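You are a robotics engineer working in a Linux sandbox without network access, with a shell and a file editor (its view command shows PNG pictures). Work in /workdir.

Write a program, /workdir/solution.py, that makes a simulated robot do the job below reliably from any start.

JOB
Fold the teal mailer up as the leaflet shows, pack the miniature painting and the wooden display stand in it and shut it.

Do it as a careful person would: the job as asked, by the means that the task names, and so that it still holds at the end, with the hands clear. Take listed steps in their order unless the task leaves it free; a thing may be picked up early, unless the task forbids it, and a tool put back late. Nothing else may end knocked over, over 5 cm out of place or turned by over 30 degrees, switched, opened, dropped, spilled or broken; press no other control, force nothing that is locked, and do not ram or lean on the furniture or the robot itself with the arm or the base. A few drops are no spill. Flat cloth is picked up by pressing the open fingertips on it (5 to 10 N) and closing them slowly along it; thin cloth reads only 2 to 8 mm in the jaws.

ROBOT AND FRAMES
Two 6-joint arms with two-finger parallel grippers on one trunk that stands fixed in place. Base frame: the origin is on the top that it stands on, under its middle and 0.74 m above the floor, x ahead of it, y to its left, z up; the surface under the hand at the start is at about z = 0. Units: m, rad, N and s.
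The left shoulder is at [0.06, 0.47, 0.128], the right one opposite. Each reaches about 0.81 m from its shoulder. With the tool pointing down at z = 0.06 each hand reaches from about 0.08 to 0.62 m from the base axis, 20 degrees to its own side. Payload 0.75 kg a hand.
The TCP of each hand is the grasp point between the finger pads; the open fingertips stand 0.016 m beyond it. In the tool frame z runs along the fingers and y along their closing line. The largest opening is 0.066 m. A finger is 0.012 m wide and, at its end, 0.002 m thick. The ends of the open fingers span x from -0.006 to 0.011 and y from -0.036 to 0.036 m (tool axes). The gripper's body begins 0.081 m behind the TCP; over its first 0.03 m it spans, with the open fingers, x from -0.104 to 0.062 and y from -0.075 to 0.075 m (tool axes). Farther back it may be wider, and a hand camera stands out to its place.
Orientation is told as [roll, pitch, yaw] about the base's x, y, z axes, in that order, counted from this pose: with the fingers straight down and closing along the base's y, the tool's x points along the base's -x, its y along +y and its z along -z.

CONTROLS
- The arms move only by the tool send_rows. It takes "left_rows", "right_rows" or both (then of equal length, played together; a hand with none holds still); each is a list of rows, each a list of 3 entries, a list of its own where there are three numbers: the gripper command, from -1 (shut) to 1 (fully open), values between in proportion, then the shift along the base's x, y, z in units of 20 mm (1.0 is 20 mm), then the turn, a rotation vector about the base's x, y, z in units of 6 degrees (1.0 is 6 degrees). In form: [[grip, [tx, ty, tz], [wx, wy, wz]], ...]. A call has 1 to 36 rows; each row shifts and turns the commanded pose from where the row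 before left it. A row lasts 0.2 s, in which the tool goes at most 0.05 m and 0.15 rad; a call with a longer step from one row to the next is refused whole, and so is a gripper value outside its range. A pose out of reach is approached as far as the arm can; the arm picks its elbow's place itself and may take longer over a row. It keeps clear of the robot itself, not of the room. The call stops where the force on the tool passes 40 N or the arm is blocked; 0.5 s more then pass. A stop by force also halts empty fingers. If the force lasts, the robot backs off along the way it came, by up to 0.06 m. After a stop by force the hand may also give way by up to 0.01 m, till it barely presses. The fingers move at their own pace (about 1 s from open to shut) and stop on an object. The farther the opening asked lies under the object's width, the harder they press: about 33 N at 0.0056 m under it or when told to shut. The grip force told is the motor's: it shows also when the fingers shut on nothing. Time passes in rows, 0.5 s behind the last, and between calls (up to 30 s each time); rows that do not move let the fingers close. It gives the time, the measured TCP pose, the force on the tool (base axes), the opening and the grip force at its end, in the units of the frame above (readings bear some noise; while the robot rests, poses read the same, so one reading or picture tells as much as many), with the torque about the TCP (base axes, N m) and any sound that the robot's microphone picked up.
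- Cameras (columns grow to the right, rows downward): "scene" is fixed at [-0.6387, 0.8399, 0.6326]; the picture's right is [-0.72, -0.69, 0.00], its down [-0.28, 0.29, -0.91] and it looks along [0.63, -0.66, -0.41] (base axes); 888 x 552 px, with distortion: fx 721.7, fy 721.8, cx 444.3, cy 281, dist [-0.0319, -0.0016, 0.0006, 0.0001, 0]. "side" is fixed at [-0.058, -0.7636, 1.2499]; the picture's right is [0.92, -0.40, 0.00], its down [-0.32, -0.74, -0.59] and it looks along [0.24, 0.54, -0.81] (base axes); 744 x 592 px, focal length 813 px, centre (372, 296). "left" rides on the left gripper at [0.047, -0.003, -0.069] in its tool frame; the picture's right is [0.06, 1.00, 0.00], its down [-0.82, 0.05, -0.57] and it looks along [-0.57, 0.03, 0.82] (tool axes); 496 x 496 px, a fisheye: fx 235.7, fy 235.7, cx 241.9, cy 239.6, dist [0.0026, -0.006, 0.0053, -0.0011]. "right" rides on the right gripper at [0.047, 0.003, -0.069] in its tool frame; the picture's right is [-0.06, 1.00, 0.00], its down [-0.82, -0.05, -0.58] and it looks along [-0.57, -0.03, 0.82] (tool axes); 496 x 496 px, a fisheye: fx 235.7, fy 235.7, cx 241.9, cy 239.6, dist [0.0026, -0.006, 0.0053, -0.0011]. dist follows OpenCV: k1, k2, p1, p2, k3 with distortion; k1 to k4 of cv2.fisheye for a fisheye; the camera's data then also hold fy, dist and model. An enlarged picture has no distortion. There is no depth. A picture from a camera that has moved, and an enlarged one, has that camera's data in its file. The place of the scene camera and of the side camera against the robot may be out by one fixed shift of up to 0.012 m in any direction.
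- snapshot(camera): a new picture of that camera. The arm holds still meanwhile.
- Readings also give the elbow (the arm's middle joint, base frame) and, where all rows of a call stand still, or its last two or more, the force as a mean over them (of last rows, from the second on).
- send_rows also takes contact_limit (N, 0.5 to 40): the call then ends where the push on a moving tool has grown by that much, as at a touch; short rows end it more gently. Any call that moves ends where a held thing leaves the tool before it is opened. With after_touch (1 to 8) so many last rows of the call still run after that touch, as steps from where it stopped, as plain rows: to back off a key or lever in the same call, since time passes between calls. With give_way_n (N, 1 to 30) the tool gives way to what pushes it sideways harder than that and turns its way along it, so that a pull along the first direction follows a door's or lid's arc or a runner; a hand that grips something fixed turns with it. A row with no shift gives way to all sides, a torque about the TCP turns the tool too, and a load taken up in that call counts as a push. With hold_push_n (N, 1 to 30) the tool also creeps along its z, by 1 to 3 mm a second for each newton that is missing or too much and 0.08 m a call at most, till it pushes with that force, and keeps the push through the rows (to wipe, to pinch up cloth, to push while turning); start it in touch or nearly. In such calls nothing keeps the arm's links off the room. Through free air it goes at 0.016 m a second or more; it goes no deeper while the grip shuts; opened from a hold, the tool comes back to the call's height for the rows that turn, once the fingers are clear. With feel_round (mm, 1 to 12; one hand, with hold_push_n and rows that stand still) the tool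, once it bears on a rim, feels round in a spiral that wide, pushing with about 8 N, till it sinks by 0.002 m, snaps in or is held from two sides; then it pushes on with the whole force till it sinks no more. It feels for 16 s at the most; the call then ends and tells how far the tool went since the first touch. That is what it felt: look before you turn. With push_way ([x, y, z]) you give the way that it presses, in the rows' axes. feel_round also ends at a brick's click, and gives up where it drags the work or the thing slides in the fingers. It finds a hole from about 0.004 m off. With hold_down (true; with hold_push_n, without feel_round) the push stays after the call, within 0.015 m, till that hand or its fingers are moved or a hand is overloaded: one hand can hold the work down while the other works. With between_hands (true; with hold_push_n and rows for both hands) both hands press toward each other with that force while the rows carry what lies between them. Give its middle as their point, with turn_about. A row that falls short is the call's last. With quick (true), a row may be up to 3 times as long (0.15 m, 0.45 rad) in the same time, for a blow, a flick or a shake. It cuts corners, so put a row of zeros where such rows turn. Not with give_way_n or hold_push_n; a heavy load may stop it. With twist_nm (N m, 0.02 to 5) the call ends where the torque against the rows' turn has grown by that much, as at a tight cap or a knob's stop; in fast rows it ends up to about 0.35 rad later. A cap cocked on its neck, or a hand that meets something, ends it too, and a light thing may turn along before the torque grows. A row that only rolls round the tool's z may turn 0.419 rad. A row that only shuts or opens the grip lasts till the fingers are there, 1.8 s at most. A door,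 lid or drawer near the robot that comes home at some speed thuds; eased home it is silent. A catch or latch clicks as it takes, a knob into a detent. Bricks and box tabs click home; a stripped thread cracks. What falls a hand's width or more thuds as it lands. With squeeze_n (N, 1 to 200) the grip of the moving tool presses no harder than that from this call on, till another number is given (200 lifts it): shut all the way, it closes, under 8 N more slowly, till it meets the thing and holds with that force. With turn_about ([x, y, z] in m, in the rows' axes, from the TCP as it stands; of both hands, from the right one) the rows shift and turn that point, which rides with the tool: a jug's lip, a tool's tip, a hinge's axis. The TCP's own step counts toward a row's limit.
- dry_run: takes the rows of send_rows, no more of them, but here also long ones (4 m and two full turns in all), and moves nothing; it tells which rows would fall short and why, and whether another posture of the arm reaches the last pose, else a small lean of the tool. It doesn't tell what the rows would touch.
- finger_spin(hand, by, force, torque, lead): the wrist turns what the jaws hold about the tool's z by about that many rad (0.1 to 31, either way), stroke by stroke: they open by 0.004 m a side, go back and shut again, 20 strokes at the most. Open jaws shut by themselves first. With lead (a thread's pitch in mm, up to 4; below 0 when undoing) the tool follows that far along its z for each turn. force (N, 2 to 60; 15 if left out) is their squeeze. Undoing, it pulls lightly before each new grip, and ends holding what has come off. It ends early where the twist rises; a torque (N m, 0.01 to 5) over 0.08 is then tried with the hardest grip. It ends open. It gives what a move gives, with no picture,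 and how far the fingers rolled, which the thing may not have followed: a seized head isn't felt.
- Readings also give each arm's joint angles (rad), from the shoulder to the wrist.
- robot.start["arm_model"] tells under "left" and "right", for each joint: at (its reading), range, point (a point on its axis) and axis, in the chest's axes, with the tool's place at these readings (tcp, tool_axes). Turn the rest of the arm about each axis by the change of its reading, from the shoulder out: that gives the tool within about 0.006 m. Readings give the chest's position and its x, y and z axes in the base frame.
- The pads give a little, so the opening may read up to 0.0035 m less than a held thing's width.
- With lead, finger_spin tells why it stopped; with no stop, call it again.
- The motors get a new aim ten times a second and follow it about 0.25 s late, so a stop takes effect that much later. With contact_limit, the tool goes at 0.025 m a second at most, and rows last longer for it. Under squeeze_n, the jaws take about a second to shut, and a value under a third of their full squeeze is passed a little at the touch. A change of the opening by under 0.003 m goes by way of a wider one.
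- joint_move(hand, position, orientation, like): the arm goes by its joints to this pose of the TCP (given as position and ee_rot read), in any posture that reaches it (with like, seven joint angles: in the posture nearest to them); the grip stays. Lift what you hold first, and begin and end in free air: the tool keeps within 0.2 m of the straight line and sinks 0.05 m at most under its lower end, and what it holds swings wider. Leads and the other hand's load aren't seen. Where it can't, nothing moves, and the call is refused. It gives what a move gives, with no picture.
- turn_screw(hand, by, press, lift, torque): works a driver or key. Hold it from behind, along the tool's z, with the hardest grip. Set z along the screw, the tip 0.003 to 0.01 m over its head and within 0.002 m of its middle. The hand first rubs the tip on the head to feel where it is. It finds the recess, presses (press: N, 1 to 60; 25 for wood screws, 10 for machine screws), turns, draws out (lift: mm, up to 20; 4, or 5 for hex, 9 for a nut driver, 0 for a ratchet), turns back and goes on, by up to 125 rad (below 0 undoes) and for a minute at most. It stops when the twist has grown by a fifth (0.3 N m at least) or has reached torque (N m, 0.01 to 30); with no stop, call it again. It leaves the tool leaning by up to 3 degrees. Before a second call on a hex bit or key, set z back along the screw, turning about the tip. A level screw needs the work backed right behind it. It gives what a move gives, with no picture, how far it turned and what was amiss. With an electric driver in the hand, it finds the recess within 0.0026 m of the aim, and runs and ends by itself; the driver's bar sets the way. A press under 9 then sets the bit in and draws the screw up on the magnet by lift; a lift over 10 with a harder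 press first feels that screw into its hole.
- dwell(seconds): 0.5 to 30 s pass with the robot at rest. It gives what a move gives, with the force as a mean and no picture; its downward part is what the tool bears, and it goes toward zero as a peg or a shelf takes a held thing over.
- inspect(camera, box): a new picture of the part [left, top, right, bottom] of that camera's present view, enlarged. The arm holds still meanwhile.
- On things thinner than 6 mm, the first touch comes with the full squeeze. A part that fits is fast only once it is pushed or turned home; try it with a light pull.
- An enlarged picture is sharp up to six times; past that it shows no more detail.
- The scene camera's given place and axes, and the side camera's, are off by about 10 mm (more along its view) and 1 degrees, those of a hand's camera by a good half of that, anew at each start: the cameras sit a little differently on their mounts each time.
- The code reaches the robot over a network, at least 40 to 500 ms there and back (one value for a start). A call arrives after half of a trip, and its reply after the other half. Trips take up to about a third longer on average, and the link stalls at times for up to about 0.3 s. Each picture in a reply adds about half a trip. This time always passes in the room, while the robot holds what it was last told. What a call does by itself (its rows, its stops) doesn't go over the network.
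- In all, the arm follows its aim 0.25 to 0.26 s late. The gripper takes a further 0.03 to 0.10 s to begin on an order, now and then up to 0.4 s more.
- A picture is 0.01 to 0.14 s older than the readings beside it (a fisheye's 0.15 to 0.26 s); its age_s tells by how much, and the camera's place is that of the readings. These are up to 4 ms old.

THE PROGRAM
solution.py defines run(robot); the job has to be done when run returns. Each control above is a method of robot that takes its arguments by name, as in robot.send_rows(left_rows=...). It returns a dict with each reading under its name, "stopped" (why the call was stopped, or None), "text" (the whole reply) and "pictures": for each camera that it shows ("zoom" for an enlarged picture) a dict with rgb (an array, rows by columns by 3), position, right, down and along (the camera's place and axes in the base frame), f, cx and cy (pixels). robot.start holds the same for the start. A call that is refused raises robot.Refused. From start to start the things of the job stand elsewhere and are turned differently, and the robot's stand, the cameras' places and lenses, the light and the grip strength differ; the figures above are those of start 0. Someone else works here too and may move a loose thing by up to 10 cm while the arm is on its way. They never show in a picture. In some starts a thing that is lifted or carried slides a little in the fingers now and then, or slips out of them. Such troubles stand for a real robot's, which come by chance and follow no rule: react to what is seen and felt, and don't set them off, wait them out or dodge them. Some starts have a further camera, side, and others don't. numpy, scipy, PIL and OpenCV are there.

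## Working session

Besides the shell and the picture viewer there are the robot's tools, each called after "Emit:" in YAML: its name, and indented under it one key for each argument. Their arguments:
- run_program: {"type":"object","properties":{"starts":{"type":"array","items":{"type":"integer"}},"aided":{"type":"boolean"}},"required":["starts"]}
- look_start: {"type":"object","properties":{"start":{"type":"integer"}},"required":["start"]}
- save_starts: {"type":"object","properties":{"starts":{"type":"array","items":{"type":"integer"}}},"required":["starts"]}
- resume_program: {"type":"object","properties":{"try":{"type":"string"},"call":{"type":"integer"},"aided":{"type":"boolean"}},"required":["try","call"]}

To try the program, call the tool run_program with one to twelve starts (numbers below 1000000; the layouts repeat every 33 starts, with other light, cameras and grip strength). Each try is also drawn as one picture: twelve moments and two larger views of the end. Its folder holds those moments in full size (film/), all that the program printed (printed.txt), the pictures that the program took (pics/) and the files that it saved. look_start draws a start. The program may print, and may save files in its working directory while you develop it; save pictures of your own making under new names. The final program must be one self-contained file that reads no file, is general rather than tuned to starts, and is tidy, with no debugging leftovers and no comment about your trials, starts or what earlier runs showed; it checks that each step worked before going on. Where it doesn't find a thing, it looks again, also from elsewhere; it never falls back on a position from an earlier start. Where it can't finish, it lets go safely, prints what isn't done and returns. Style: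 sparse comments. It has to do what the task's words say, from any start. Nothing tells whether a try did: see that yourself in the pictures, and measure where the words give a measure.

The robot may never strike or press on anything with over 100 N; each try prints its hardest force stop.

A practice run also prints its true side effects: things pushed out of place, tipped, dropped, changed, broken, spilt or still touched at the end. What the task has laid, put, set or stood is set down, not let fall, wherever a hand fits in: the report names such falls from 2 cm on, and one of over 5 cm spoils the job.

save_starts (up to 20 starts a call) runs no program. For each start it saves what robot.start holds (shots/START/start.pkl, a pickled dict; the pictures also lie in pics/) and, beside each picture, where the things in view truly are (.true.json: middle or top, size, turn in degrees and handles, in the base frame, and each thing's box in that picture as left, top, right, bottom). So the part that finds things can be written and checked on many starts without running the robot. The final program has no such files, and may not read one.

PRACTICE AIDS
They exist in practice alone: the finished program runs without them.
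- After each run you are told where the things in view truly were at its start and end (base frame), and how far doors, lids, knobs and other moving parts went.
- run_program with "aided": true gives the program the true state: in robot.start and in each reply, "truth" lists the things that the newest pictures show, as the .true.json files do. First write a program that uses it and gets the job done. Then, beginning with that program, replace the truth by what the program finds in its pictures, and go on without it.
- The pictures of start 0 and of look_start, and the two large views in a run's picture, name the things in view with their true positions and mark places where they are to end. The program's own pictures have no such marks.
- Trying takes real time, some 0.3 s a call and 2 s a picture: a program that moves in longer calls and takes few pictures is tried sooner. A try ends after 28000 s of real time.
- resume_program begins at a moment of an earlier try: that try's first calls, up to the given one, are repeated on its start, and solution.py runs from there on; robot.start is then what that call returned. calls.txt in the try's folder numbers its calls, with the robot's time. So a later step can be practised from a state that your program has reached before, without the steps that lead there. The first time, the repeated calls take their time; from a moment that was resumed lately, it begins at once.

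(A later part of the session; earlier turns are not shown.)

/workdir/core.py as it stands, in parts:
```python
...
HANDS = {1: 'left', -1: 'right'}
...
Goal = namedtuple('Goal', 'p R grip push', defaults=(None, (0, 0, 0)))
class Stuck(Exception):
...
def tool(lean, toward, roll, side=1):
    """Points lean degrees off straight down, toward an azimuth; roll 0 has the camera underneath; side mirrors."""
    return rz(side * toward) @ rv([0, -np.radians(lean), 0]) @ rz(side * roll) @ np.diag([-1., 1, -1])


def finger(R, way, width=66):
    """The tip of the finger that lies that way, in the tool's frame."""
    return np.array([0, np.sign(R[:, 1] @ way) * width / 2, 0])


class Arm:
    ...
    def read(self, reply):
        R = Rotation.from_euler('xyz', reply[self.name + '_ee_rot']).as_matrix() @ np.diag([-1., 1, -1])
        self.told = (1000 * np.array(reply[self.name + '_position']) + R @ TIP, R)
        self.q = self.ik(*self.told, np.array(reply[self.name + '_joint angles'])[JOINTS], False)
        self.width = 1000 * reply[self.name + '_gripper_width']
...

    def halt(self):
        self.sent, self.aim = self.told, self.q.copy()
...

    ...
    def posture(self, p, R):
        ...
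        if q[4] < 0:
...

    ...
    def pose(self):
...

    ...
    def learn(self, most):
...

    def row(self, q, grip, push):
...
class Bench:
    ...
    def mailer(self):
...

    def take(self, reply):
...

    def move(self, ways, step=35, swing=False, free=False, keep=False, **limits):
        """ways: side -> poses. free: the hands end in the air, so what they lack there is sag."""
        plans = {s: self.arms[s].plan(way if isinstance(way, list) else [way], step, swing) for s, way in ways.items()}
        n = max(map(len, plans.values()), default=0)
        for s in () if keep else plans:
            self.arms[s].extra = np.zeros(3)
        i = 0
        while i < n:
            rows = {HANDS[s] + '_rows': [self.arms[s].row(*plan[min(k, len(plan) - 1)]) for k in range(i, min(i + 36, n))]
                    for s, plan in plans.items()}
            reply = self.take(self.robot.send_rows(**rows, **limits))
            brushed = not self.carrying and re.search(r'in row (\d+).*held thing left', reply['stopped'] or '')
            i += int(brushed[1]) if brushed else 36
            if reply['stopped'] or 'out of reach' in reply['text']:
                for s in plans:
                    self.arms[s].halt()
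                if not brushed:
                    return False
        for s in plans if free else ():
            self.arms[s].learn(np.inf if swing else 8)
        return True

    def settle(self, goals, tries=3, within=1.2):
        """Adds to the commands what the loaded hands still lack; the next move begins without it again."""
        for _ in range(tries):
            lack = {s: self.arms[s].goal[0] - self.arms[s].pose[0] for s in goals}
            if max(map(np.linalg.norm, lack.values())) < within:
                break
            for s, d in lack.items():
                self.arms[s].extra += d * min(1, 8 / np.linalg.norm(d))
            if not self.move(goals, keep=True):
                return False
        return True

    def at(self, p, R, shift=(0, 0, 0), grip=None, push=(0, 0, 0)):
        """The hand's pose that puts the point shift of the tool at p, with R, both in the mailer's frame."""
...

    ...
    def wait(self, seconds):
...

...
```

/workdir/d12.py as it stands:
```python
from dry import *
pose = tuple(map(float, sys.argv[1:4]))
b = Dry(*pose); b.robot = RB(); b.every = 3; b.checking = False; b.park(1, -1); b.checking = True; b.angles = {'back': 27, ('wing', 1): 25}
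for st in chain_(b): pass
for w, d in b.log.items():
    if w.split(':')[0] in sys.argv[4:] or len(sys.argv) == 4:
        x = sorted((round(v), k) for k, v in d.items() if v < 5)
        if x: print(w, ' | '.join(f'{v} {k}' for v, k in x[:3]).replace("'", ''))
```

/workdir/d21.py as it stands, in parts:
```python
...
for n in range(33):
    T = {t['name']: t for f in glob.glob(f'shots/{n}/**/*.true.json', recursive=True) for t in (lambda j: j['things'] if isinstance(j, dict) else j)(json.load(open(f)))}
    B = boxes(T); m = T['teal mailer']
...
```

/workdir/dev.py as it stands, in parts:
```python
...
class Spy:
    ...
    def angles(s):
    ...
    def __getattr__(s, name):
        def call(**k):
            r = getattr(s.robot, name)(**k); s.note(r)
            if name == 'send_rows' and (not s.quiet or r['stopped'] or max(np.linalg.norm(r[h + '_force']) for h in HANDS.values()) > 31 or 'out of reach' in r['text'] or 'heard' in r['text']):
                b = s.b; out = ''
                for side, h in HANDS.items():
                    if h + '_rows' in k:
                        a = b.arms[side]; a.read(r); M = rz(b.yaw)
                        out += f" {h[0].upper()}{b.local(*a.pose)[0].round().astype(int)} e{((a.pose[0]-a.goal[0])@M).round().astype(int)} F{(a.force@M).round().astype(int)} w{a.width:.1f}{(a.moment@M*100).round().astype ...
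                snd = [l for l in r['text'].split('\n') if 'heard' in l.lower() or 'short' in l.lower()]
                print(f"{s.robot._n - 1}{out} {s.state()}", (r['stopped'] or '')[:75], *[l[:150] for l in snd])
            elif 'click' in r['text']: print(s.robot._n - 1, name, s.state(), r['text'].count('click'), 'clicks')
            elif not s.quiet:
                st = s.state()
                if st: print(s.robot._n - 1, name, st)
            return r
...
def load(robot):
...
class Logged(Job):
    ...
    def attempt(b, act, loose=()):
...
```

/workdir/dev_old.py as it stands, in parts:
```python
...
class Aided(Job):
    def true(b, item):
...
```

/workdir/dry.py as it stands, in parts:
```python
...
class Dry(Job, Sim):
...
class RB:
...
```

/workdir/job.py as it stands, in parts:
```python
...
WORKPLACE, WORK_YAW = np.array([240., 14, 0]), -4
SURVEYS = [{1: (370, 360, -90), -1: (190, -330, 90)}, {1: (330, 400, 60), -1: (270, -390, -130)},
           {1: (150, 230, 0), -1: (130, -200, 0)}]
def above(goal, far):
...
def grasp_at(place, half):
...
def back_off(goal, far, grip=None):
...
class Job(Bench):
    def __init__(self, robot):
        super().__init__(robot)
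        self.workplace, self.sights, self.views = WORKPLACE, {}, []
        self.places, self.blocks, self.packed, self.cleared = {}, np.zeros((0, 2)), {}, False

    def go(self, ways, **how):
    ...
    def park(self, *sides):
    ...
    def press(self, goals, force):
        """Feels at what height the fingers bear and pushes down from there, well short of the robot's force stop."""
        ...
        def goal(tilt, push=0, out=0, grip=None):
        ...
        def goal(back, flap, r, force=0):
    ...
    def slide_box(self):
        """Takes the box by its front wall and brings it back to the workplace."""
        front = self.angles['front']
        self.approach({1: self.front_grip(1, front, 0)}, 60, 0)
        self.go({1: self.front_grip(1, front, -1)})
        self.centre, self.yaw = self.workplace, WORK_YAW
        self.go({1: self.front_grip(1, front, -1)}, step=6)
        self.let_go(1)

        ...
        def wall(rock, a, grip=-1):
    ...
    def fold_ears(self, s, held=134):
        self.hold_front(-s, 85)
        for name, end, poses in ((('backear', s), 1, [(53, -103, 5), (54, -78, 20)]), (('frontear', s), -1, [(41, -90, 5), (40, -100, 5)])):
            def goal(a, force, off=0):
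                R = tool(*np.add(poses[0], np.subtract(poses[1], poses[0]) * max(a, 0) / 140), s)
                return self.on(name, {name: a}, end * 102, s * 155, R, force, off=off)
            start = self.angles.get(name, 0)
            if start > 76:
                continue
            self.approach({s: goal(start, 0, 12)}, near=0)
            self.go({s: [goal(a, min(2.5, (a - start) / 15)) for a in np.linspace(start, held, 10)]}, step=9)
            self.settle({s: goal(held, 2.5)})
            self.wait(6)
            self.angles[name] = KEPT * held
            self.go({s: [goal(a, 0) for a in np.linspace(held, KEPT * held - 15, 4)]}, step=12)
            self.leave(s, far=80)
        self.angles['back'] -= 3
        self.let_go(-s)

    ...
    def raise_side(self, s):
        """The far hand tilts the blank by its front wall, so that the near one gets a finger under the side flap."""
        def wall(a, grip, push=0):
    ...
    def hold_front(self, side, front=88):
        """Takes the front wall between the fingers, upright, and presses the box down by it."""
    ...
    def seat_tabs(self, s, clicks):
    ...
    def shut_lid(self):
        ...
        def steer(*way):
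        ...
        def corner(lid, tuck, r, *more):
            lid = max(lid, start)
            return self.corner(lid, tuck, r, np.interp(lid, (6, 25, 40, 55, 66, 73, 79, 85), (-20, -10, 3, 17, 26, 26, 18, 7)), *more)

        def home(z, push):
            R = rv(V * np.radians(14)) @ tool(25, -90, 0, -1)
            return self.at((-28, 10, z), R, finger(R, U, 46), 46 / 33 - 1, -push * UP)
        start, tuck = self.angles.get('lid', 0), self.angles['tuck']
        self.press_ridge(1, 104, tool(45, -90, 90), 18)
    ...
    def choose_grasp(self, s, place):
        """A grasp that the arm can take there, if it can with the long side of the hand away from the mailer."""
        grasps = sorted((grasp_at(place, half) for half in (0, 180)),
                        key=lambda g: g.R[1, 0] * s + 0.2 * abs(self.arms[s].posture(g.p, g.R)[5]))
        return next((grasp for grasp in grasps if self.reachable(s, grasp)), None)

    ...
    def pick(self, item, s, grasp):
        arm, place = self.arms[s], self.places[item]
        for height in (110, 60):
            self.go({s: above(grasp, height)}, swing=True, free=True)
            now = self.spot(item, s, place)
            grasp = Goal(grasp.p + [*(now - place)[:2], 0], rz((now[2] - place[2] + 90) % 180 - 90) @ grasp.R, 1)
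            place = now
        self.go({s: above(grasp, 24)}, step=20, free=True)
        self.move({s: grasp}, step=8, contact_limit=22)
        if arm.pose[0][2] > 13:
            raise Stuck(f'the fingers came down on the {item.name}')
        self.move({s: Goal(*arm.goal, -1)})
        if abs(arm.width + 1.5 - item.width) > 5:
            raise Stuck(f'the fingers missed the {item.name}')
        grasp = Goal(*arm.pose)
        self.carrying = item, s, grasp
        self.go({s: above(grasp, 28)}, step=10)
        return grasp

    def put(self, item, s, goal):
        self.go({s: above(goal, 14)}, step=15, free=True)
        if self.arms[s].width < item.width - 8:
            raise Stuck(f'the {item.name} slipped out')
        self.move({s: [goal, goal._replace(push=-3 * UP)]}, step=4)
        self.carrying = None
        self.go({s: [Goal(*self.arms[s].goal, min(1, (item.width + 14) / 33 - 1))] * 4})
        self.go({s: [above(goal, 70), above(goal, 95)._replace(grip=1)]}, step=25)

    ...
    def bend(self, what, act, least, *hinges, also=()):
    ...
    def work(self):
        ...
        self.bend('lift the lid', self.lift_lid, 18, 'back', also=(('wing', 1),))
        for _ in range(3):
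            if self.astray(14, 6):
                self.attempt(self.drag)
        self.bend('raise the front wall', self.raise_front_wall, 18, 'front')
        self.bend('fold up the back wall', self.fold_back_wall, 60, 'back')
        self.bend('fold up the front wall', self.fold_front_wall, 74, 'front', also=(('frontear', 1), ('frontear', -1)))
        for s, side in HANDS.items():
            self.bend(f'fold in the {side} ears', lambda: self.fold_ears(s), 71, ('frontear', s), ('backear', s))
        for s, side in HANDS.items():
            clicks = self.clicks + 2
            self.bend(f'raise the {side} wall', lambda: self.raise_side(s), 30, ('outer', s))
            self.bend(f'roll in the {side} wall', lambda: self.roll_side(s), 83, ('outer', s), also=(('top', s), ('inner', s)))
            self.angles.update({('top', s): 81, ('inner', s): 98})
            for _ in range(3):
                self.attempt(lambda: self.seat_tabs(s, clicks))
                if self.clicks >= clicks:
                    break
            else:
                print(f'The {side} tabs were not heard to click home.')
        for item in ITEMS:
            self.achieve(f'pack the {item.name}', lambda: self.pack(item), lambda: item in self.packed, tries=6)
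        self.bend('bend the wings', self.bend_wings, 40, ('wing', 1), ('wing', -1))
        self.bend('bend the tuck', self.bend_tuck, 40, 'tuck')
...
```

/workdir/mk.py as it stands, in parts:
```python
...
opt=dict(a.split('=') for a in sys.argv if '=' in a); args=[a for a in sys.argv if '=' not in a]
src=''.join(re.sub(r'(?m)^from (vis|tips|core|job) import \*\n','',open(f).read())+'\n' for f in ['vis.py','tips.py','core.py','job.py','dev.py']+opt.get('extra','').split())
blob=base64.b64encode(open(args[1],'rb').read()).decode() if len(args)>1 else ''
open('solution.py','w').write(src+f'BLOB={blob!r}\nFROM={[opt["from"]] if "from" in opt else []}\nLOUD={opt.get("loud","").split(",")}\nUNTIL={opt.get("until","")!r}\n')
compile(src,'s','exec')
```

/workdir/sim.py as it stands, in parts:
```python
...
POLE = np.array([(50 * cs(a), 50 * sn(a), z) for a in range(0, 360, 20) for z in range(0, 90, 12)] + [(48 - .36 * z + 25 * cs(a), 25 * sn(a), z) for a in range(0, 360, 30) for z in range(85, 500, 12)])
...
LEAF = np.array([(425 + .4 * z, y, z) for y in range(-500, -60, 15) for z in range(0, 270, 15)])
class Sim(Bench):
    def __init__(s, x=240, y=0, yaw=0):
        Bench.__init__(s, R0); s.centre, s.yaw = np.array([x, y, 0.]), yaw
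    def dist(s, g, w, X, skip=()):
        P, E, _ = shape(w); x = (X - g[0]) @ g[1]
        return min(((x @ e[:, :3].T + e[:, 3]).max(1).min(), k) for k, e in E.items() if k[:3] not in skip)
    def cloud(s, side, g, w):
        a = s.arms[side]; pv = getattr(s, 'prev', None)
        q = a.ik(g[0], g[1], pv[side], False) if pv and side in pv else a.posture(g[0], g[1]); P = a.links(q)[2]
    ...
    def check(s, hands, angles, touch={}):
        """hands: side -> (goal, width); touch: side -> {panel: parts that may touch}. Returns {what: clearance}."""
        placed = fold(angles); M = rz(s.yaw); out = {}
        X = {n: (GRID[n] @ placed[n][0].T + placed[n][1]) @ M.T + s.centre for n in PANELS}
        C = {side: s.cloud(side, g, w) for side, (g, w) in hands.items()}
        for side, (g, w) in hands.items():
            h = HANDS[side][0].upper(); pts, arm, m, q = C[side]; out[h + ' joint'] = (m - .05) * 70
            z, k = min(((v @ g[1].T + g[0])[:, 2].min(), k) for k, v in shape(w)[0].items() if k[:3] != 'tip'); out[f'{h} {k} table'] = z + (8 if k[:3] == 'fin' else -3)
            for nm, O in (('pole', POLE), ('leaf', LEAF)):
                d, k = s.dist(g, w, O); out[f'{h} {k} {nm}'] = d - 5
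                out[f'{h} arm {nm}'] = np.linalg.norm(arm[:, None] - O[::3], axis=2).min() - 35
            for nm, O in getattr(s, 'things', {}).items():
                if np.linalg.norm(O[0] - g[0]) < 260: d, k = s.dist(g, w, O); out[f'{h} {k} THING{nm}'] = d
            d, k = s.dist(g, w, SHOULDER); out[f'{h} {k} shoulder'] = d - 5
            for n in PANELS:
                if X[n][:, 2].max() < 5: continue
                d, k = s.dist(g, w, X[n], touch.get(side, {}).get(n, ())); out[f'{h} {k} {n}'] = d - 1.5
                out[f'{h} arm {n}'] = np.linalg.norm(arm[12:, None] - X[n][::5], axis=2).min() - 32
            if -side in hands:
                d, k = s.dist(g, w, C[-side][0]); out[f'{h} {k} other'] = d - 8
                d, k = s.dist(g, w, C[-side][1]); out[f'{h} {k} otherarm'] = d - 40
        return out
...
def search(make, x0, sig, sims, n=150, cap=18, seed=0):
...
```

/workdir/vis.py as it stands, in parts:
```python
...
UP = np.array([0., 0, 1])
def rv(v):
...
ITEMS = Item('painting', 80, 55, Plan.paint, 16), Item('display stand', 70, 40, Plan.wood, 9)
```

```bash
cd /workdir; cat > x1.py <<'P'
def run(robot):
    b = Job(robot)
    b.go({1: Goal(np.array([330., 450, 60]), tool(0, 0, 0), -1), -1: Goal(np.array([300., -150, 120]), tool(0, 0, 0), -1)}, swing=True, free=True)
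    b.go({1: Goal(np.array([330., 450, 5]), tool(0, 0, 0), -1)}, step=10)
    b.press({1: Goal(np.array([330., 450, 0]), tool(0, 0, 0), -1)}, 18)
    b.wait(1); a = b.arms[1]; print('held', a.pose[0], a.force, a.sent[0])
    r = b.take(robot.send_rows(right_rows=[[-1, [0, 0, -0.5], [0, 0, 0]]] * 20, contact_limit=10)); print(r['stopped']); print(r['text'][:600])
    b.wait(1); print('after', a.pose[0], a.force)
    r = b.take(robot.send_rows(left_rows=[[-1, [0, 0, 1], [0, 0, 0]]] * 3)); b.wait(1); print('up 60', a.pose[0], a.force)
P
python3 - <<'P'
import re
src=''.join(re.sub(r'(?m)^from (vis|tips|core|job) import \*\n','',open(f).read())+'\n' for f in ['vis.py','tips.py','core.py','job.py','x1.py'])
open('solution.py','w').write(src)
P
```

```text
(no output)
```

Emit:
run_program:
  starts: [0]
  aided: true

```text
start 0: the program ran to its end; ended at 21 s after 9 calls; force stops 0; side effects: none; picture: runs/082_start0/film.png
truly, at the start (base frame, m): teal mailer middle [0.192, 0.08, 0.002], turned -88.0 degrees; miniature painting middle [0.564, 0.304, 0.008], turned 17.0 degrees; teal mailer inside top [0.196, 0.08, 0.003], turned -88.0 degrees; wooden display stand middle [0.053, -0.289, 0.008], turned -129.0 degrees; teal mailer right lid wing middle [0.391, -0.035, 0.002], turned to 0.0 degrees (shut 90.0, open 0.0); teal mailer right back ear middle [0.292, -0.052, 0.002], turned to 0.0 degrees (shut 90.0, open 0.0); teal mailer lid middle [0.386, 0.085, 0.002], turned to -0.0 degrees (shut 90.0, open 0.0); teal mailer back wall middle [0.29, 0.082, 0.002], turned to -0.0 degrees (shut 90.0, open 0.0); teal mailer right outer wall middle [0.196, -0.06, 0.002], turned to 0.0 degrees (shut 90.0, open 0.0); teal mailer right wall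 top middle [0.196, -0.095, 0.002], turned to 0.0 degrees (shut 90.0, open 0.0); teal mailer right inner wall middle [0.197, -0.129, 0.002], turned to 0.0 degrees (shut 90.0, open 0.0); teal mailer tuck flap middle [0.479, 0.088, 0.002], turned to -0.0 degrees (shut 90.0, open 0.0); teal mailer left back ear middle [0.285, 0.217, 0.002], turned to 0.0 degrees (shut 90.0, open 0.0); orange colour block middle [0.338, -0.24, 0.008], turned -7.0 degrees; teal mailer left lid wing middle [0.384, 0.206, 0.002], turned to 0.0 degrees (shut 90.0, open 0.0); teal mailer left outer wall middle [0.188, 0.22, 0.002], turned to 0.0 degrees (shut 90.0, open 0.0)
truly, at the end (base frame, m): teal mailer middle [0.192, 0.08, 0.002], turned -88.0 degrees; miniature painting middle [0.564, 0.304, 0.008], turned 17.0 degrees; teal mailer inside top [0.196, 0.08, 0.003], turned -88.0 degrees; wooden display stand middle [0.053, -0.289, 0.008], turned -129.0 degrees; orange colour block middle [0.338, -0.24, 0.008], turned -7.0 degrees; teal mailer right back ear middle [0.292, -0.052, 0.002], turned to 0.0 degrees (shut 90.0, open 0.0); teal mailer right inner wall middle [0.197, -0.129, 0.002], turned to 0.0 degrees (shut 90.0, open 0.0); teal mailer right wall top middle [0.196, -0.095, 0.002], turned to 0.0 degrees (shut 90.0, open 0.0); teal mailer right outer wall middle [0.196, -0.06, 0.002], turned to 0.0 degrees (shut 90.0, open 0.0); teal mailer right lid wing middle [0.391, -0.035, 0.002], turned to 0.0 degrees (shut 90.0, open 0.0); teal mailer right front ear middle [0.099, -0.058, 0.002], turned to -0.0 degrees (shut 90.0, open 0.0); teal mailer left inner wall middle [0.186, 0.289, 0.002], turned to 0.0 degrees (shut 90.0, open 0.0); teal mailer back wall middle [0.29,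 0.082, 0.002], turned to -0.0 degrees (shut 90.0, open 0.0); teal mailer left back ear middle [0.285, 0.217, 0.002], turned to 0.0 degrees (shut 90.0, open 0.0); teal mailer left wall top middle [0.187, 0.255, 0.002], turned to 0.0 degrees (shut 90.0, open 0.0); teal mailer lid middle [0.386, 0.085, 0.002], turned to -0.0 degrees (shut 90.0, open 0.0)
truly, parts that move: teal mailer right lid wing turns from 90 (shut) to 0 (open) degrees: 0 at the start, 0 to 0 on the way, 0 at the end; teal mailer right back ear turns from 90 (shut) to 0 (open) degrees: 0 at the start, 0 to 0 on the way, 0 at the end; teal mailer lid turns from 90 (shut) to 0 (open) degrees: -0 at the start, -0 to -0 on the way, -0 at the end; teal mailer back wall turns from 90 (shut) to 0 (open) degrees: -0 at the start, -0 to -0 on the way, -0 at the end; teal mailer right outer wall turns from 90 (shut) to 0 (open) degrees: 0 at the start, 0 to 0 on the way, 0 at the end; teal mailer right wall top turns from 90 (shut) to 0 (open) degrees: 0 at the start, 0 to 0 on the way, 0 at the end; teal mailer right inner wall turns from 90 (shut) to 0 (open) degrees: 0 at the start, 0 to 0 on the way, 0 at the end; teal mailer tuck flap turns from 90 (shut) to 0 (open) degrees: -0 at the start, -0 to -0 on the way, -0 at the end
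held [330.49967137 450.90025387   0.50003972] [ 1.9  0.9 21.4] [323.30419043 451.03258618  -6.30314451]
stopped in row 14 (right hand): the force on the tool changed by as much as was asked; the commanded pose now lies on the row's line, as far along as the tool got
time: 15.4
left_position: [0.3345, 0.4509, 0.016]
left_ee_rot: [0.0, 0.0, 0.0]
left_force: [-1.8, 0.9, 5.7]
left_moment: [-0.03, 0.01, 0.04]
left_gripper_width: 0.0
left_grasp_force: 26.1
left_joint angles: [0.07, 0.01, 0.0, 2.344, 0.0, 0.787, 0.066]
left_elbow: [0.1228, 0.465, 0.4285]
right_position: [0.3033, -0.1516, 0.0176]
right_ee_rot: [0.014, -0.009, 0.004]
right_force: [-0.7, -0.7, 0.3]
right_moment: [0.13, -0.07, -0.03]
right_gripper_width: 0.0
right_grasp_force: 24.8
right_joint angles: [0.918, 0.33, 0.0, 1.864, 0.003, 0.93, 0.913]
right_elbow: [0.1526, -0.3493, 0.3923]
right joints a
after [330.49952525 450.89931102   0.60057888] [-1.1  0.   2.7]
up 60 [326.55244476 451.10788796  54.96585127] [ 0.7  0.4 -3.5]
```

```bash
cd /workdir; sed -n 411,418p job.py; grep -l "T=1[012][0-9]" runs/07[5-9]*/log.txt runs/08*/log.txt | tr '\n' ' '; for f in $(grep -l "T=1[012][0-9]" runs/07[7-9]*/log.txt runs/080*/log.txt); do echo == $f; sed -n '/crease the left/,$p' $f | grep "^[0-9]* R" | cut -c1-130 | tail -9; done | head -90
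```

```text
        steer((73, 108, 36, 0, 0, 4))
        steer((79, 104, 22, 0, 0, 3))
        steer((85, 97, 8, 0, 2, 1))
        self.go({-1: [home(72, 4), home(68, 10)]}, step=4)
        self.wait(5)
        self.angles.update(back=91, lid=90, tuck=90)
        self.go({-1: home(80, 0)}, step=4)
        self.leave(1, -1)
runs/076_start20/log.txt runs/076_start21/log.txt runs/076_start31/log.txt runs/078_start19/log.txt runs/078_start20/log.txt runs/078_start21/log.txt runs/080_start100/log.txt runs/080_start104/log.txt runs/080_start105/log.txt runs/080_start109/log.txt runs/080_start112/log.txt runs/080_start114/log.txt runs/080_start53/log.txt runs/081_start135/log.txt runs/081_start139/log.txt runs/081_start143/log.txt runs/081_start144/log.txt runs/081_start146/log.txt runs/081_start149/log.txt runs/081_start150/log.txt runs/081_start154/log.txt == runs/078_start19/log.txt
416 R[-29 12 92] e[9 2 15] F[-1 0 3] w50.7 B=90 Lid=69 T=100 lt=82 M=250,46,2,-5,t0 stopped in row 2 (right hand): the held thing 
== runs/078_start20/log.txt
456 R[3 8 118] e[35 -2 27] F[0 -1 0] w52.9 B=91 Lid=21 T=104 M=231,16,2,-4,t0 stopped in row 8 (right hand): the held thing left t
461 R[-8 11 130] e[42 1 57] F[-1 -2 -1] w42.7 Lid=0 T=130 M=182,10,15,9,t7 stopped in row 6 (right hand): the force on the tool pa
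489 R[-16 8 100] e[16 -2 9] F[-1 0 0] w53.4 Lid=55 T=122 M=248,12,1,-5,t0 stopped in row 9 (right hand): the held thing left the t
491 R[-20 12 101] e[18 2 24] F[0 2 3] w48.3 Lid=58 T=120 M=250,15,1,-6,t0 stopped in row 2 (right hand): the held thing left the t
== runs/078_start21/log.txt
472 R[77 11 219] e[-1 1 0] F[7 9 3] w45.7  
473 R[55 10 194] e[1 0 0] F[6 8 4] w52.8 Lid=7 T=81 
474 R[-6 10 143] e[7 0 9] F[1 6 5] w53.1 B=89 Lid=33 T=107 
477 R[-23 9 96] e[9 -1 5] F[-1 1 5] w50.5 B=90 Lid=63 T=114 M=255,13,2,-5,t0 
478 R[-25 9 85] e[9 -1 4] F[0 1 4] w52.2 Lid=70 T=110 M=256,13,2,-4,t0 
479 R[-28 9 84] e[9 -1 7] F[0 1 -1] w51.9 Lid=74 T=98 lw=89 M=257,13,2,-4,t0 
480 R[-33 9 77] e[9 -1 4] F[1 -3 1] w48.9 Lid=83 T=95 M=256,13,1,-4,t0 
481 R[-44 7 71] e[6 -3 -2] F[2 -1 13] w45.8 Lid=92 T=88 M=244,13,2,-4,t0 
483 R[-47 9 85] e[3 -1 0] F[1 0 -3] w45.6  
== runs/080_start100/log.txt
464 R[68 11 218] e[-1 1 -1] F[8 9 3] w46.1 lt=93 li=86 
465 R[46 10 192] e[0 0 0] F[2 3 2] w54.5 Lid=8 T=81 lt=94 li=85 M=251,17,3,1,t1 
466 R[-7 9 139] e[6 -1 5] F[1 3 4] w56.2 Lid=37 T=106 lt=95 li=84 M=250,18,2,1,t0 
467 R[-27 10 94] e[6 0 3] F[-1 -1 2] w53.4 B=88 Lid=65 T=115 lw=90 
468 R[-26 9 85] e[7 -1 5] F[-1 -1 4] w46.5 Lid=72 T=122 
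469 R[-33 12 84] e[4 2 7] F[-1 1 2] w50.4 Lid=75 T=108 M=251,18,2,1,t0 stopped in row 2 (right hand): the held thing left the tool
470 R[-36 12 82] e[5 2 9] F[-2 -3 2] w54.1 Lid=80 T=94 lw=91 M=252,18,2,1,t0 
471 R[-43 6 71] e[8 -4 -3] F[2 2 8] w45.5 Lid=94 T=85 lw=89 M=251,18,2,1,t0 
473 R[-42 9 90] e[8 -1 4] F[1 1 -3] w45.9  
== runs/080_start104/log.txt
442 R[73 12 219] e[-3 2 -1] F[6 9 4] w46.1  
443 R[52 10 194] e[0 0 1] F[4 5 3] w53.2 Lid=6 T=78 
444 R[-5 10 142] e[8 0 9] F[1 6 5] w54.3 B=88 Lid=35 T=107 
445 R[-28 11 99] e[4 1 8] F[-4 -1 7] w53.2 Lid=62 T=112 
446 R[-30 11 86] e[4 1 5] F[-2 2 4] w54.1 Lid=70 
447 R[-32 11 83] e[6 1 6] F[-2 -2 0] w49.9 Lid=76 T=110 lw=91 rw=89 M=255,20,2,-4,t0 
448 R[-35 11 81] e[6 1 8] F[-1 -4 2] w50.9 Lid=80 T=101 
449 R[-42 7 71] e[9 -3 -3] F[3 2 11] w45.7 Lid=94 T=86 lw=90 M=254,20,2,-4,t0 
451 R[-47 9 85] e[3 -1 -1] F[0 0 -3] w45.7  
== runs/080_start105/log.txt
483 R[68 11 219] e[-2 1 0] F[7 8 4] w46.0  
484 R[47 10 193] e[1 0 1] F[5 5 4] w54.3 Lid=7 T=79 li=85 
485 R[-6 9 142] e[6 -1 8] F[1 3 4] w54.3 B=89 Lid=34 T=107 
486 R[-27 9 97] e[5 -1 6] F[-2 1 5] w52.7 Lid=61 T=114 lw=90 
487 R[-27 9 86] e[7 -1 5] F[-1 2 4] w54.7 Lid=67 T=116 
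488 R[-30 12 86] e[7 2 9] F[-1 1 3] w52.8 Lid=71 T=104 lw=92 M=266,14,2,-2,t0 stopped in row 2 (right hand): the held thing left t
489 R[-32 11 84] e[10 1 11] F[-1 -3 2] w48.9 Lid=78 T=97 lw=91 M=271,14,2,-2,t0 
490 R[-43 6 71] e[8 -4 -3] F[1 -1 9] w46.2 Lid=92 T=87 lw=89 M=268,13,2,-3,t0 
492 R[-42 10 91] e[8 0 5] F[0 1 -3] w46.2 lt=94 
== runs/080_start109/log.txt
453 R[41 10 192] e[-1 0 1] F[5 6 3] w54.8 Lid=8 T=75 lt=95 
454 R[-6 8 140] e[7 -2 7] F[3 6 2] w52.8 B=89 Lid=33 T=111 
455 R[-25 9 98] e[7 -1 7] F[-2 0 6] w53.3 B=90 Lid=57 T=120 
456 R[-26 9 84] e[8 -1 4] F[-1 -2 3] w54.9 Lid=66 T=121 rt=90 
457 R[-27 9 84] e[10 -1 7] F[0 -1 3] w50.0 B=91 Lid=69 T=124 stopped in row 2 (right hand): the held thing left the tool; the comm
458 R[-28 12 87] e[14 2 14] F[0 3 2] w49.5 Lid=67 T=121 lt=94 M=262,19,2,-3,t0 stopped in row 2 (right hand): the held thing left 
459 R[-32 12 87] e[10 2 14] F[-1 -4 3] w49.1 Lid=70 T=113 M=263,18,2,-3,t0 
460 R[-46 6 70] e[5 -4 -4] F[1 2 5] w46.5 Lid=91 T=89 M=257,17,2,-3,t0 
462 R[-46 9 91] e[5 -1 5] F[0 1 -3] w46.5  
== runs/080_start112/log.txt
454 R[50 10 197] e[4 0 5] F[5 5 4] w54.3 Lid=6 T=76 li=84 
455 R[-6 10 142] e[7 0 8] F[1 4 2] w54.3 B=88 Lid=35 T=107 
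456 R[-23 10 98] e[9 0 7] F[-1 -1 3] w51.0 Lid=61 T=119 lw=90 
457 R[-26 10 87] e[8 0 7] F[-1 1 3] w52.7 Lid=68 T=117 
458 R[-31 11 90] e[7 1 13] F[-2 0 1] w52.1 Lid=69 T=109 lw=91 M=244,8,2,-6,t0 stopped in row 2 (right hand): the held thing left t
459 R[-31 13 91] e[10 3 18] F[-1 1 0] w52.3 Lid=70 T=104 lw=92 rw=88 M=247,9,2,-6,t0 stopped in row 1 (right hand): the held thing
460 R[-37 12 84] e[4 2 11] F[-1 -4 2] w48.7 Lid=80 T=95 rw=89 M=249,8,2,-6,t0 
461 R[-44 5 71] e[6 -5 -3] F[2 2 5] w45.9 Lid=94 T=86 lw=89 M=247,7,2,-7,t0 
463 R[-46 10 93] e[5 0 8] F[0 3 -3] w45.7  
== runs/080_start114/log.txt
436 R[65 11 220] e[-1 1 2] F[0 2 2] w46.7  
437 R[44 11 189] e[2 1 -1] F[4 6 4] w55.2 Lid=7 T=84 lt=93 li=87 
438 R[-2 12 141] e[11 2 7] F[1 4 6] w54.3 B=91 Lid=27 T=116 lt=94 
439 R[-22 13 92] e[9 3 1] F[1 -1 0] w53.0 Lid=59 T=124 li=86 stopped in row 9 (right hand): the held thing left the tool; the comm
440 R[-25 13 89] e[9 3 8] F[0 4 4] w56.3 Lid=62 T=120 lt=93 M=270,15,2,-10,t0 
441 R[-23 15 97] e[15 5 20] F[-1 0 2] w51.6 Lid=59 M=272,15,2,-11,t0 stopped in row 2 (right hand): the held thing left the tool; 
442 R[-33 14 86] e[9 4 13] F[1 -2 5] w49.5 Lid=73 T=113 lw=89 rw=89 M=270,15,2,-11,t0 
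443 R[-45 9 71] e[5 -1 -2] F[1 3 10] w46.9 Lid=91 T=89 M=265,13,2,-11,t0 
445 R[-46 9 88] e[5 -1 3] F[0 0 -3] w46.6  
== runs/080_start53/log.txt
452 R[68 11 223] e[-2 1 4] F[1 1 2] w45.6 lt=83 li=96 
453 R[47 10 191] e[-1 0 -2] F[3 4 1] w54.6 Lid=8 T=83 
454 R[-5 9 137] e[8 -1 3] F[1 4 4] w52.0 B=88 Lid=38 T=113 lt=84 
455 R[-26 10 91] e[6 0 0] F[-2 0 4] w56.2 Lid=66 T=115 li=95 lw=88 
456 R[-26 10 81] e[7 0 0] F[-3 0 4] w54.3 Lid=73 T=116 rw=89 
457 R[-32 12 87] e[6 2 10] F[-1 -2 1] w51.7 Lid=72 T=108 lt=85 lw=89 M=254,27,2,-9,t0 stopped in row 2 (right hand): the held thin
458 R[-34 12 79] e[8 2 6] F[-1 -5 3] w48.9 B=89 Lid=82 T=94 M=258,27,2,-8,t0 
459 R[-38 8 71] e[12 -2 -2] F[2 -2 13] w45.4 Lid=93 T=86 M=253,25,2,-9,t0 
461 R[-41 9 86] e[9 -1 0] F[-1 2 -3] w45.7 M=252,24,2,-9,t0 
```

```bash
cd /workdir; for f in runs/078_*/log.txt runs/080_*/log.txt runs/081_*/log.txt; do sed -n '/fold in the right ears/,/raise the right/p' $f | grep "^>" | sed 's/{.*//' | grep -o "rfe=[0-9]*\|rbe=[0-9]*\|lo=[0-9]*\|^> [a-z]*" | tr '\n' ' '; echo; done
```

```text
> fold rfe=76 rbe=77 > raise lo=45 > lock > raise rfe=83 rbe=89 
> fold rfe=79 rbe=82 > raise lo=45 rfe=78 > lock > raise rfe=84 rbe=86 
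> fold rfe=76 rbe=78 > raise lo=44 > lock lo=90 > raise rfe=84 rbe=89 
> fold rfe=79 rbe=78 > raise lo=44 > lock > raise rfe=84 rbe=84 
> fold rfe=77 rbe=79 > raise lo=44 > roll > raise rfe=83 rbe=89 

> fold lo=1 rfe=81 rbe=78 > raise lo=44 > roll > raise rfe=83 rbe=89 
> fold rfe=81 rbe=79 > raise lo=45 > roll lo=90 > seat > raise rfe=84 rbe=89 
> fold lo=1 rfe=79 rbe=78 > raise lo=44 > roll > raise rfe=84 rbe=89 
> fold rfe=79 rbe=80 > raise lo=44 > roll > raise rfe=84 rbe=84 
> fold rfe=81 rbe=82 > raise lo=44 > roll > raise rfe=84 rbe=85 
> fold rfe=78 rbe=78 > raise lo=44 > roll > raise rfe=84 rbe=83 
> fold rfe=78 rbe=78 > raise lo=44 > roll rbe=77 > seat > raise rfe=83 rbe=89 
> fold rfe=76 rbe=80 > raise lo=44 > roll > seat > raise rfe=83 rbe=89 
> fold rfe=78 rbe=82 > raise lo=45 > roll > seat > raise rfe=84 rbe=89 
> fold lo=1 rfe=78 rbe=79 > raise lo=0 > raise > raise > raise 
> fold rfe=80 rbe=77 > raise lo=44 > roll lo=90 > seat > raise rfe=83 rbe=83 
> fold rfe=79 rbe=81 > raise lo=45 > roll > seat > raise rfe=83 rbe=85 
> fold rfe=77 rbe=80 > raise lo=44 > roll lo=90 > seat > raise rfe=83 rbe=89 
> fold rfe=77 rbe=80 > raise lo=44 > roll > seat > raise rfe=83 rbe=89 
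> fold rfe=77 rbe=79 > raise lo=45 > roll > seat > raise rfe=83 rbe=89 
> fold rfe=77 rbe=79 > raise lo=45 rbe=78 > roll > seat > raise rfe=83 rbe=89 
> fold rfe=77 rbe=81 > raise lo=45 > roll lo=90 > seat > raise rfe=83 rbe=89 
> fold rfe=78 rbe=82 > raise lo=45 > roll > seat > raise rfe=83 rbe=85 
```

```bash
cd /workdir; cp job.py job_old4.py; cp core.py core_old2.py; python3 - <<'P'
import re
s=open('core.py').read()
old=s[s.index("        plans = {s: self.arms[s].plan(way if isinstance"):s.index("    def settle(")]
new='''        plans = {s: self.arms[s].plan(way if isinstance(way, list) else [way], step, swing) for s, way in ways.items()}
        n = max(map(len, plans.values()), default=0)
        for s in () if keep else ways:
            self.arms[s].extra = np.zeros(3)
        i = 0
        while i < n:
            rows = {HANDS[s] + '_rows': [self.arms[s].row(*plan[min(k, len(plan) - 1)]) for k in range(i, min(i + 36, n))]
                    for s, plan in plans.items()}
            reply = self.take(self.robot.send_rows(**rows, **limits))
            brushed = not self.carrying and re.search(r'in row (\\d+).*held thing left', reply['stopped'] or '')
            i += int(brushed[1]) if brushed else 36
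            for s, arm in self.arms.items() if reply['stopped'] else ():  # a stop also ends the other hand's push
                arm.sent = arm.told
                plans.setdefault(s, [(arm.aim, arm.grip, arm.push)])
            if reply['stopped'] or 'out of reach' in reply['text']:
                for s in ways:
                    self.arms[s].halt()
                if not brushed:
                    return False
                i = min(i, n - 1)
        for s in ways if free else ():
            self.arms[s].learn(np.inf if swing else 8)
        return True

'''
s=s.replace(old,new); open('core.py','w').write(s)
s=open('job.py').read()
def rep(a,b):
    global s
    assert s.count(a)==1,(a,s.count(a)); s=s.replace(a,b)
rep("self.hold_front(-s, 85)","self.hold_front(-s, 82)")
rep('''np.interp(lid, (6, 25, 40, 55, 66, 73, 79, 85), (-20, -10, 3, 17, 26, 26, 18, 7))''','''np.interp(lid, (6, 25, 40, 55, 66), (-20, -10, 3, 17, 26))''')
rep('''        def home(z, push):
            R = rv(V * np.radians(14)) @ tool(25, -90, 0, -1)
            return self.at((-28, 10, z), R, finger(R, U, 46), 46 / 33 - 1, -push * UP)
''','''        def home(u, z, pitch, width=66, push=0):
            R = rv([0, -np.radians(pitch), 0]) @ tool(25, -90, 0, -1)
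            return self.at((u, 10, z), R, finger(R, U, width), width / 33 - 1, -push * UP)
''')
rep('''        steer((73, 108, 36, 0, 0, 4))
        steer((79, 104, 22, 0, 0, 3))
        steer((85, 97, 8, 0, 2, 1))
        self.go({-1: [home(72, 4), home(68, 10)]}, step=4)
''','''        steer((73, 110, 37, 0, 0, 3), (79, 110, 33, 0, 0, 3))
        self.go({-1: [home(-11, 82, 15, 59), home(-14, 80, 3), home(-19, 76, -10)]}, step=4)
        self.go({-1: [home(-24, 72, -10, push=4), home(-24, 68, -10, push=10)]}, step=4)
''')
rep("self.go({-1: home(80, 0)}, step=4)","self.go({-1: home(-24, 80, -10)}, step=4)")
rep('''        """A grasp that the arm can take there, if it can with the long side of the hand away from the mailer."""
        grasps = sorted((grasp_at(place, half) for half in (0, 180)),
                        key=lambda g: g.R[1, 0] * s + 0.2 * abs(self.arms[s].posture(g.p, g.R)[5]))
''','''        """A grasp that the arm can take there, if it can with the long side of the hand away from the mailer and the wall."""
        def cost(g):
            tail = g.p + g.R @ (-120, 0, -150)
            barred = any(np.linalg.norm(g.p - other.p) < 20 and g.R[:, 0] @ other.R[:, 0] > 0 for other in self.barred)
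            return g.R[1, 0] * s + 0.2 * abs(self.arms[s].posture(g.p, g.R)[5]) + max(0, tail[0] - 570) / 15 + 9 * barred
        grasps = sorted((grasp_at(place, half) for half in (0, 180)), key=cost)
''')
rep('''        arm, place = self.arms[s], self.places[item]
        for height in (110, 60):
            self.go({s: above(grasp, height)}, swing=True, free=True)
''','''        arm, place = self.arms[s], self.places[item]
        for height in (110, 60):
            if not self.move({s: above(grasp, height)}, swing=True, free=True):
                self.barred.append(grasp)
                raise Stuck(f'the way to the {item.name} is barred')
''')
rep("self.workplace, self.sights, self.views = WORKPLACE, {}, []","self.workplace, self.sights, self.views, self.barred = WORKPLACE, {}, [], []")
rep('''        self.go({s: above(goal, 14)}, step=15, free=True)
        if self.arms[s].width < item.width - 8:
            raise Stuck(f'the {item.name} slipped out')
        self.move({s: [goal, goal._replace(push=-3 * UP)]}, step=4)
''','''        self.go({s: above(goal, 22)}, step=15, free=True)
        if self.arms[s].width < item.width - 8:
            raise Stuck(f'the {item.name} slipped out')
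        self.move({s: [goal, goal._replace(push=-3 * UP)]}, step=4, contact_limit=22)
''')
rep('''            self.bend(f'fold in the {side} ears', lambda: self.fold_ears(s), 71, ('frontear', s), ('backear', s))
''','''            self.bend(f'fold in the {side} ears', lambda: self.fold_ears(s), 71, *EARS[s], also=EARS[1])
''')
rep('''            self.bend(f'raise the {side} wall', lambda: self.raise_side(s), 30, ('outer', s))
''','''            self.bend(f'raise the {side} wall', lambda: self.raise_side(s), 30, ('outer', s), also=EARS[s])
''')
rep("self.attempt(lambda: self.seat_tabs(s, clicks))","self.attempt(lambda: self.seat_tabs(s, clicks), EARS[-1] if s > 0 else ())")
rep('''        front = self.angles['front']
        self.go({-s: back_off(wall(front, 0), 50)''','''        if min(self.angles[ear] for ear in EARS[s]) < 70:  # an ear that stands out jams the wall
            return self.fold_ears(s)
        front = self.angles['front']
        self.go({-s: back_off(wall(front, 0), 50)''')
rep('''SURVEYS = [''','''EARS = {s: (('frontear', s), ('backear', s)) for s in HANDS}
SURVEYS = [''')
open('job.py','w').write(s)
s=open('dev.py').read()
rep("(r['stopped'] or '')[:75]","(r['stopped'] or '')[:75 if hasattr(s.b, 'told') or 'held' not in (r['stopped'] or '') else (setattr(s.b, 'told', 1) or 250)]")
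open('dev.py','w').write(s)
s=open('sim.py').read()
rep("(('pole', POLE), ('leaf', LEAF))","(('pole', POLE), ('leaf', LEAF), ('wall', WALL))")
rep("class Sim(","WALL = np.array([(650, y, z) for y in range(-200, 700, 20) for z in range(0, 420, 20)])\nclass Sim(")
open('sim.py','w').write(s)
P
python3 d12.py 240 14 -4 shut_lid fold_ears; python3 d12.py 228 50 5 shut_lid;  python3 d12.py 255 0 -10 shut_lid; sed -n 1,40p d16.py
```

```text
fold_ears:204 -1 L tip-1 front | -1 R tip+1 front | 3 R joint
fold_ears:205 -1 L rail (wing, 1) | 3 R joint | 3 R rail (wing, -1)
fold_ears:209 -1 L rail (wing, 1) | 3 R rail (wing, -1)
shut_lid:409 1 L tip+1 (outer, 1) | 1 L tip+1 (top, 1) | 2 L tip+1 (inner, 1)
shut_lid:412 -14 R fish tuck
shut_lid:413 -13 R rail tuck
shut_lid:415 -15 R fish tuck | 3 R fish (wing, -1)
shut_lid:416 -15 R fish tuck | 2 R fish (wing, -1)
shut_lid:409 -1 R joint | 1 L tip+1 (outer, 1) | 1 L tip+1 (top, 1)
shut_lid:410 -1 R joint
shut_lid:412 -14 R fish tuck
shut_lid:413 -13 R rail tuck
shut_lid:415 -15 R fish tuck | 3 R fish (wing, -1)
shut_lid:416 -16 R fish tuck | 2 R fish (wing, -1)
shut_lid:409 1 L tip+1 (outer, 1) | 1 L tip+1 (top, 1) | 2 L tip+1 (inner, 1)
shut_lid:412 -14 R fish tuck
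shut_lid:413 -13 R rail tuck
shut_lid:415 -15 R fish tuck | 3 R fish (wing, -1)
shut_lid:416 -15 R fish tuck | 2 R fish (wing, -1)
from dry import *
from lay import layout
for st in range(33):
    T = layout(st); m = T['teal mailer']; b = Dry(m['centre'][0] * 1000, m['centre'][1] * 1000, m['yaw'] + 90)
    P = {i: np.array([T[n]['centre'][0] * 1000, T[n]['centre'][1] * 1000, T[n]['yaw']]) for i, n in ((PAINTING, 'miniature painting'), (STAND, 'wooden display stand'))}
    b.places = P; b.others = [outline(Item('', 74, 52, 0), np.array([1000 * t['centre'][0], 1000 * t['centre'][1], t['yaw']])) for n, t in T.items() if 'block' in n]
    for i, p in P.items():
        if b.in_the_way(i, p) or (st in (4, 21) and i is STAND):
            s = np.sign(p[1]); spots = [np.array([x, s * y, a]) for x in range(40, 420, 30) for y in range(250, 470, 30) for a in (0, 45, 90, 135)]
            spots = [q for q in spots if not b.in_the_way(i, q, 25) and b.clear(i, p, q) and 205 < np.hypot(*(q[:2] - b.arms[s].points[0, :2])) < 400]
            print(st, i.name, p, len(spots), min(spots, key=lambda q: np.hypot(*(q - p)[:2]), default=None))
```

```bash
cd /workdir; cat > d22.py <<'P'
from dry import *
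import glob, json
from multiprocessing import Pool
class RB2(RB):
    Refused = KeyError
    def dry_run(s, **k): return {'text': ''}
A0 = {'back': 88, 'front': 87, ('wing', 1): 23}
for s in (1, -1): A0.update({('outer', s): 90, ('top', s): 81, ('inner', s): 98, ('frontear', s): 90, ('backear', s): 90})
def one(n):
    T = {t['name']: t for f in glob.glob(f'shots/{n}/**/*.true.json', recursive=True) for t in (lambda j: j['things'] if isinstance(j, dict) else j)(json.load(open(f)))}
    out = []
    for i, k in zip(ITEMS, ('miniature painting', 'wooden display stand')):
        b = Dry(240, 25, -3); b.robot = RB2(); b.angles = dict(A0); b.barred = []; b.log = {}; b.every = 2
        place = np.array([*np.array(T[k]['centre'][:2]) * 1000, T[k]['yaw']]); s = 1 if place[1] > 0 else -1
        b.checking = False
        b.go({h: Goal(np.array([x, y, 250.]), tool(0, toward, 0), 1) for h, (x, y, toward) in SURVEYS[0].items()}, swing=True); b.park(-s); b.checking = True
        g = b.choose_grasp(s, place)
        if not g: out.append(f'{n} {i.name} no grasp'); continue
        try:
            b.go({s: above(g, 110)}, swing=True); b.go({s: above(g, 60)}, swing=True); b.go({s: g}, step=20); b.go({s: above(g, 28)})
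            stage = b.at((0, s * 300, 45), tool(12, 0, 180))
            b.go({s: Goal(stage.p, g.R)}, step=30)
            b.go({s: stage}, swing=True)
        except Stuck as e: out.append(f'{n} {i.name} {e}')
        x = sorted((round(v), w.split(':')[1], k) for w, d in b.log.items() for k, v in d.items() if v < 10 and 'table' not in k)
        if x: out.append(f'{n} {i.name} {place.round()} ' + ' | '.join(f'{v} {k}@{w}' for v, w, k in x[:3]))
    return out
with Pool(8) as p:
    for o in p.map(one, range(33)):
        for l in o: print(l.replace("'", ''))
P
time python3 d22.py; nproc
```

```text
0 display stand [  53. -289. -129.] -7 R dummy shoulder@22 | 1 R joint@22 | 3 R rail shoulder@20
1 display stand [ 106. -195.   46.] 1 R joint@22
2 display stand [ 162. -361. -157.] -18 R dummy shoulder@20 | 0 R dummy shoulder@22 | 3 R fin+1 shoulder@20
3 display stand [  28. -261.   49.] 1 R dummy shoulder@22 | 1 R joint@22
4 display stand [ 212. -468.  -96.] -3 R rail shoulder@22 | -2 R rail shoulder@20 | 2 R fin-1 shoulder@20
5 display stand [ 188. -340.   68.] -14 R dummy shoulder@20 | -8 R dummy shoulder@22
6 painting [344. 318. -21.] 2 L joint@20 | 7 L joint@22
8 display stand [ 239. -435. -142.] -19 R dummy shoulder@22 | -10 R dummy shoulder@20 | 1 R joint@22
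10 painting [434. 264. -21.] 2 L joint@20 | 5 L joint@22
10 display stand [ 146. -337. -123.] -20 R dummy shoulder@22 | -16 R brk shoulder@20 | -1 R dummy shoulder@20
11 display stand [  14. -305.  -74.] -21 R dummy shoulder@22 | -13 R dummy shoulder@20 | 1 R joint@20
13 painting [ 506.  272. -131.] 10 L dummy (wing, 1)@22
14 painting [286. 371. -23.] 1 L joint@20 | 10 L dummy shoulder@22
17 display stand [  95. -293.  -87.] -23 R dummy shoulder@20 | -15 R dummy shoulder@22
21 display stand [  51. -308.    8.] 9 R rail shoulder@20
26 painting [384. 384. 161.] 1 L joint@20 | 1 L joint@22 | 4 L dummy shoulder@23
27 painting [294. 324. 155.] 2 L joint@20
28 display stand [  89. -282. -140.] 2 R dummy shoulder@22 | 8 R joint@22
30 painting [373. 260. -33.] 1 L joint@20 | 1 L joint@22
2
real	0m59.641s
user	1m51.948s
sys	0m0.885s
```

```bash
cd /workdir; python3 mk.py loud=again,tuck_the_lid
```

```text
(no output)
```

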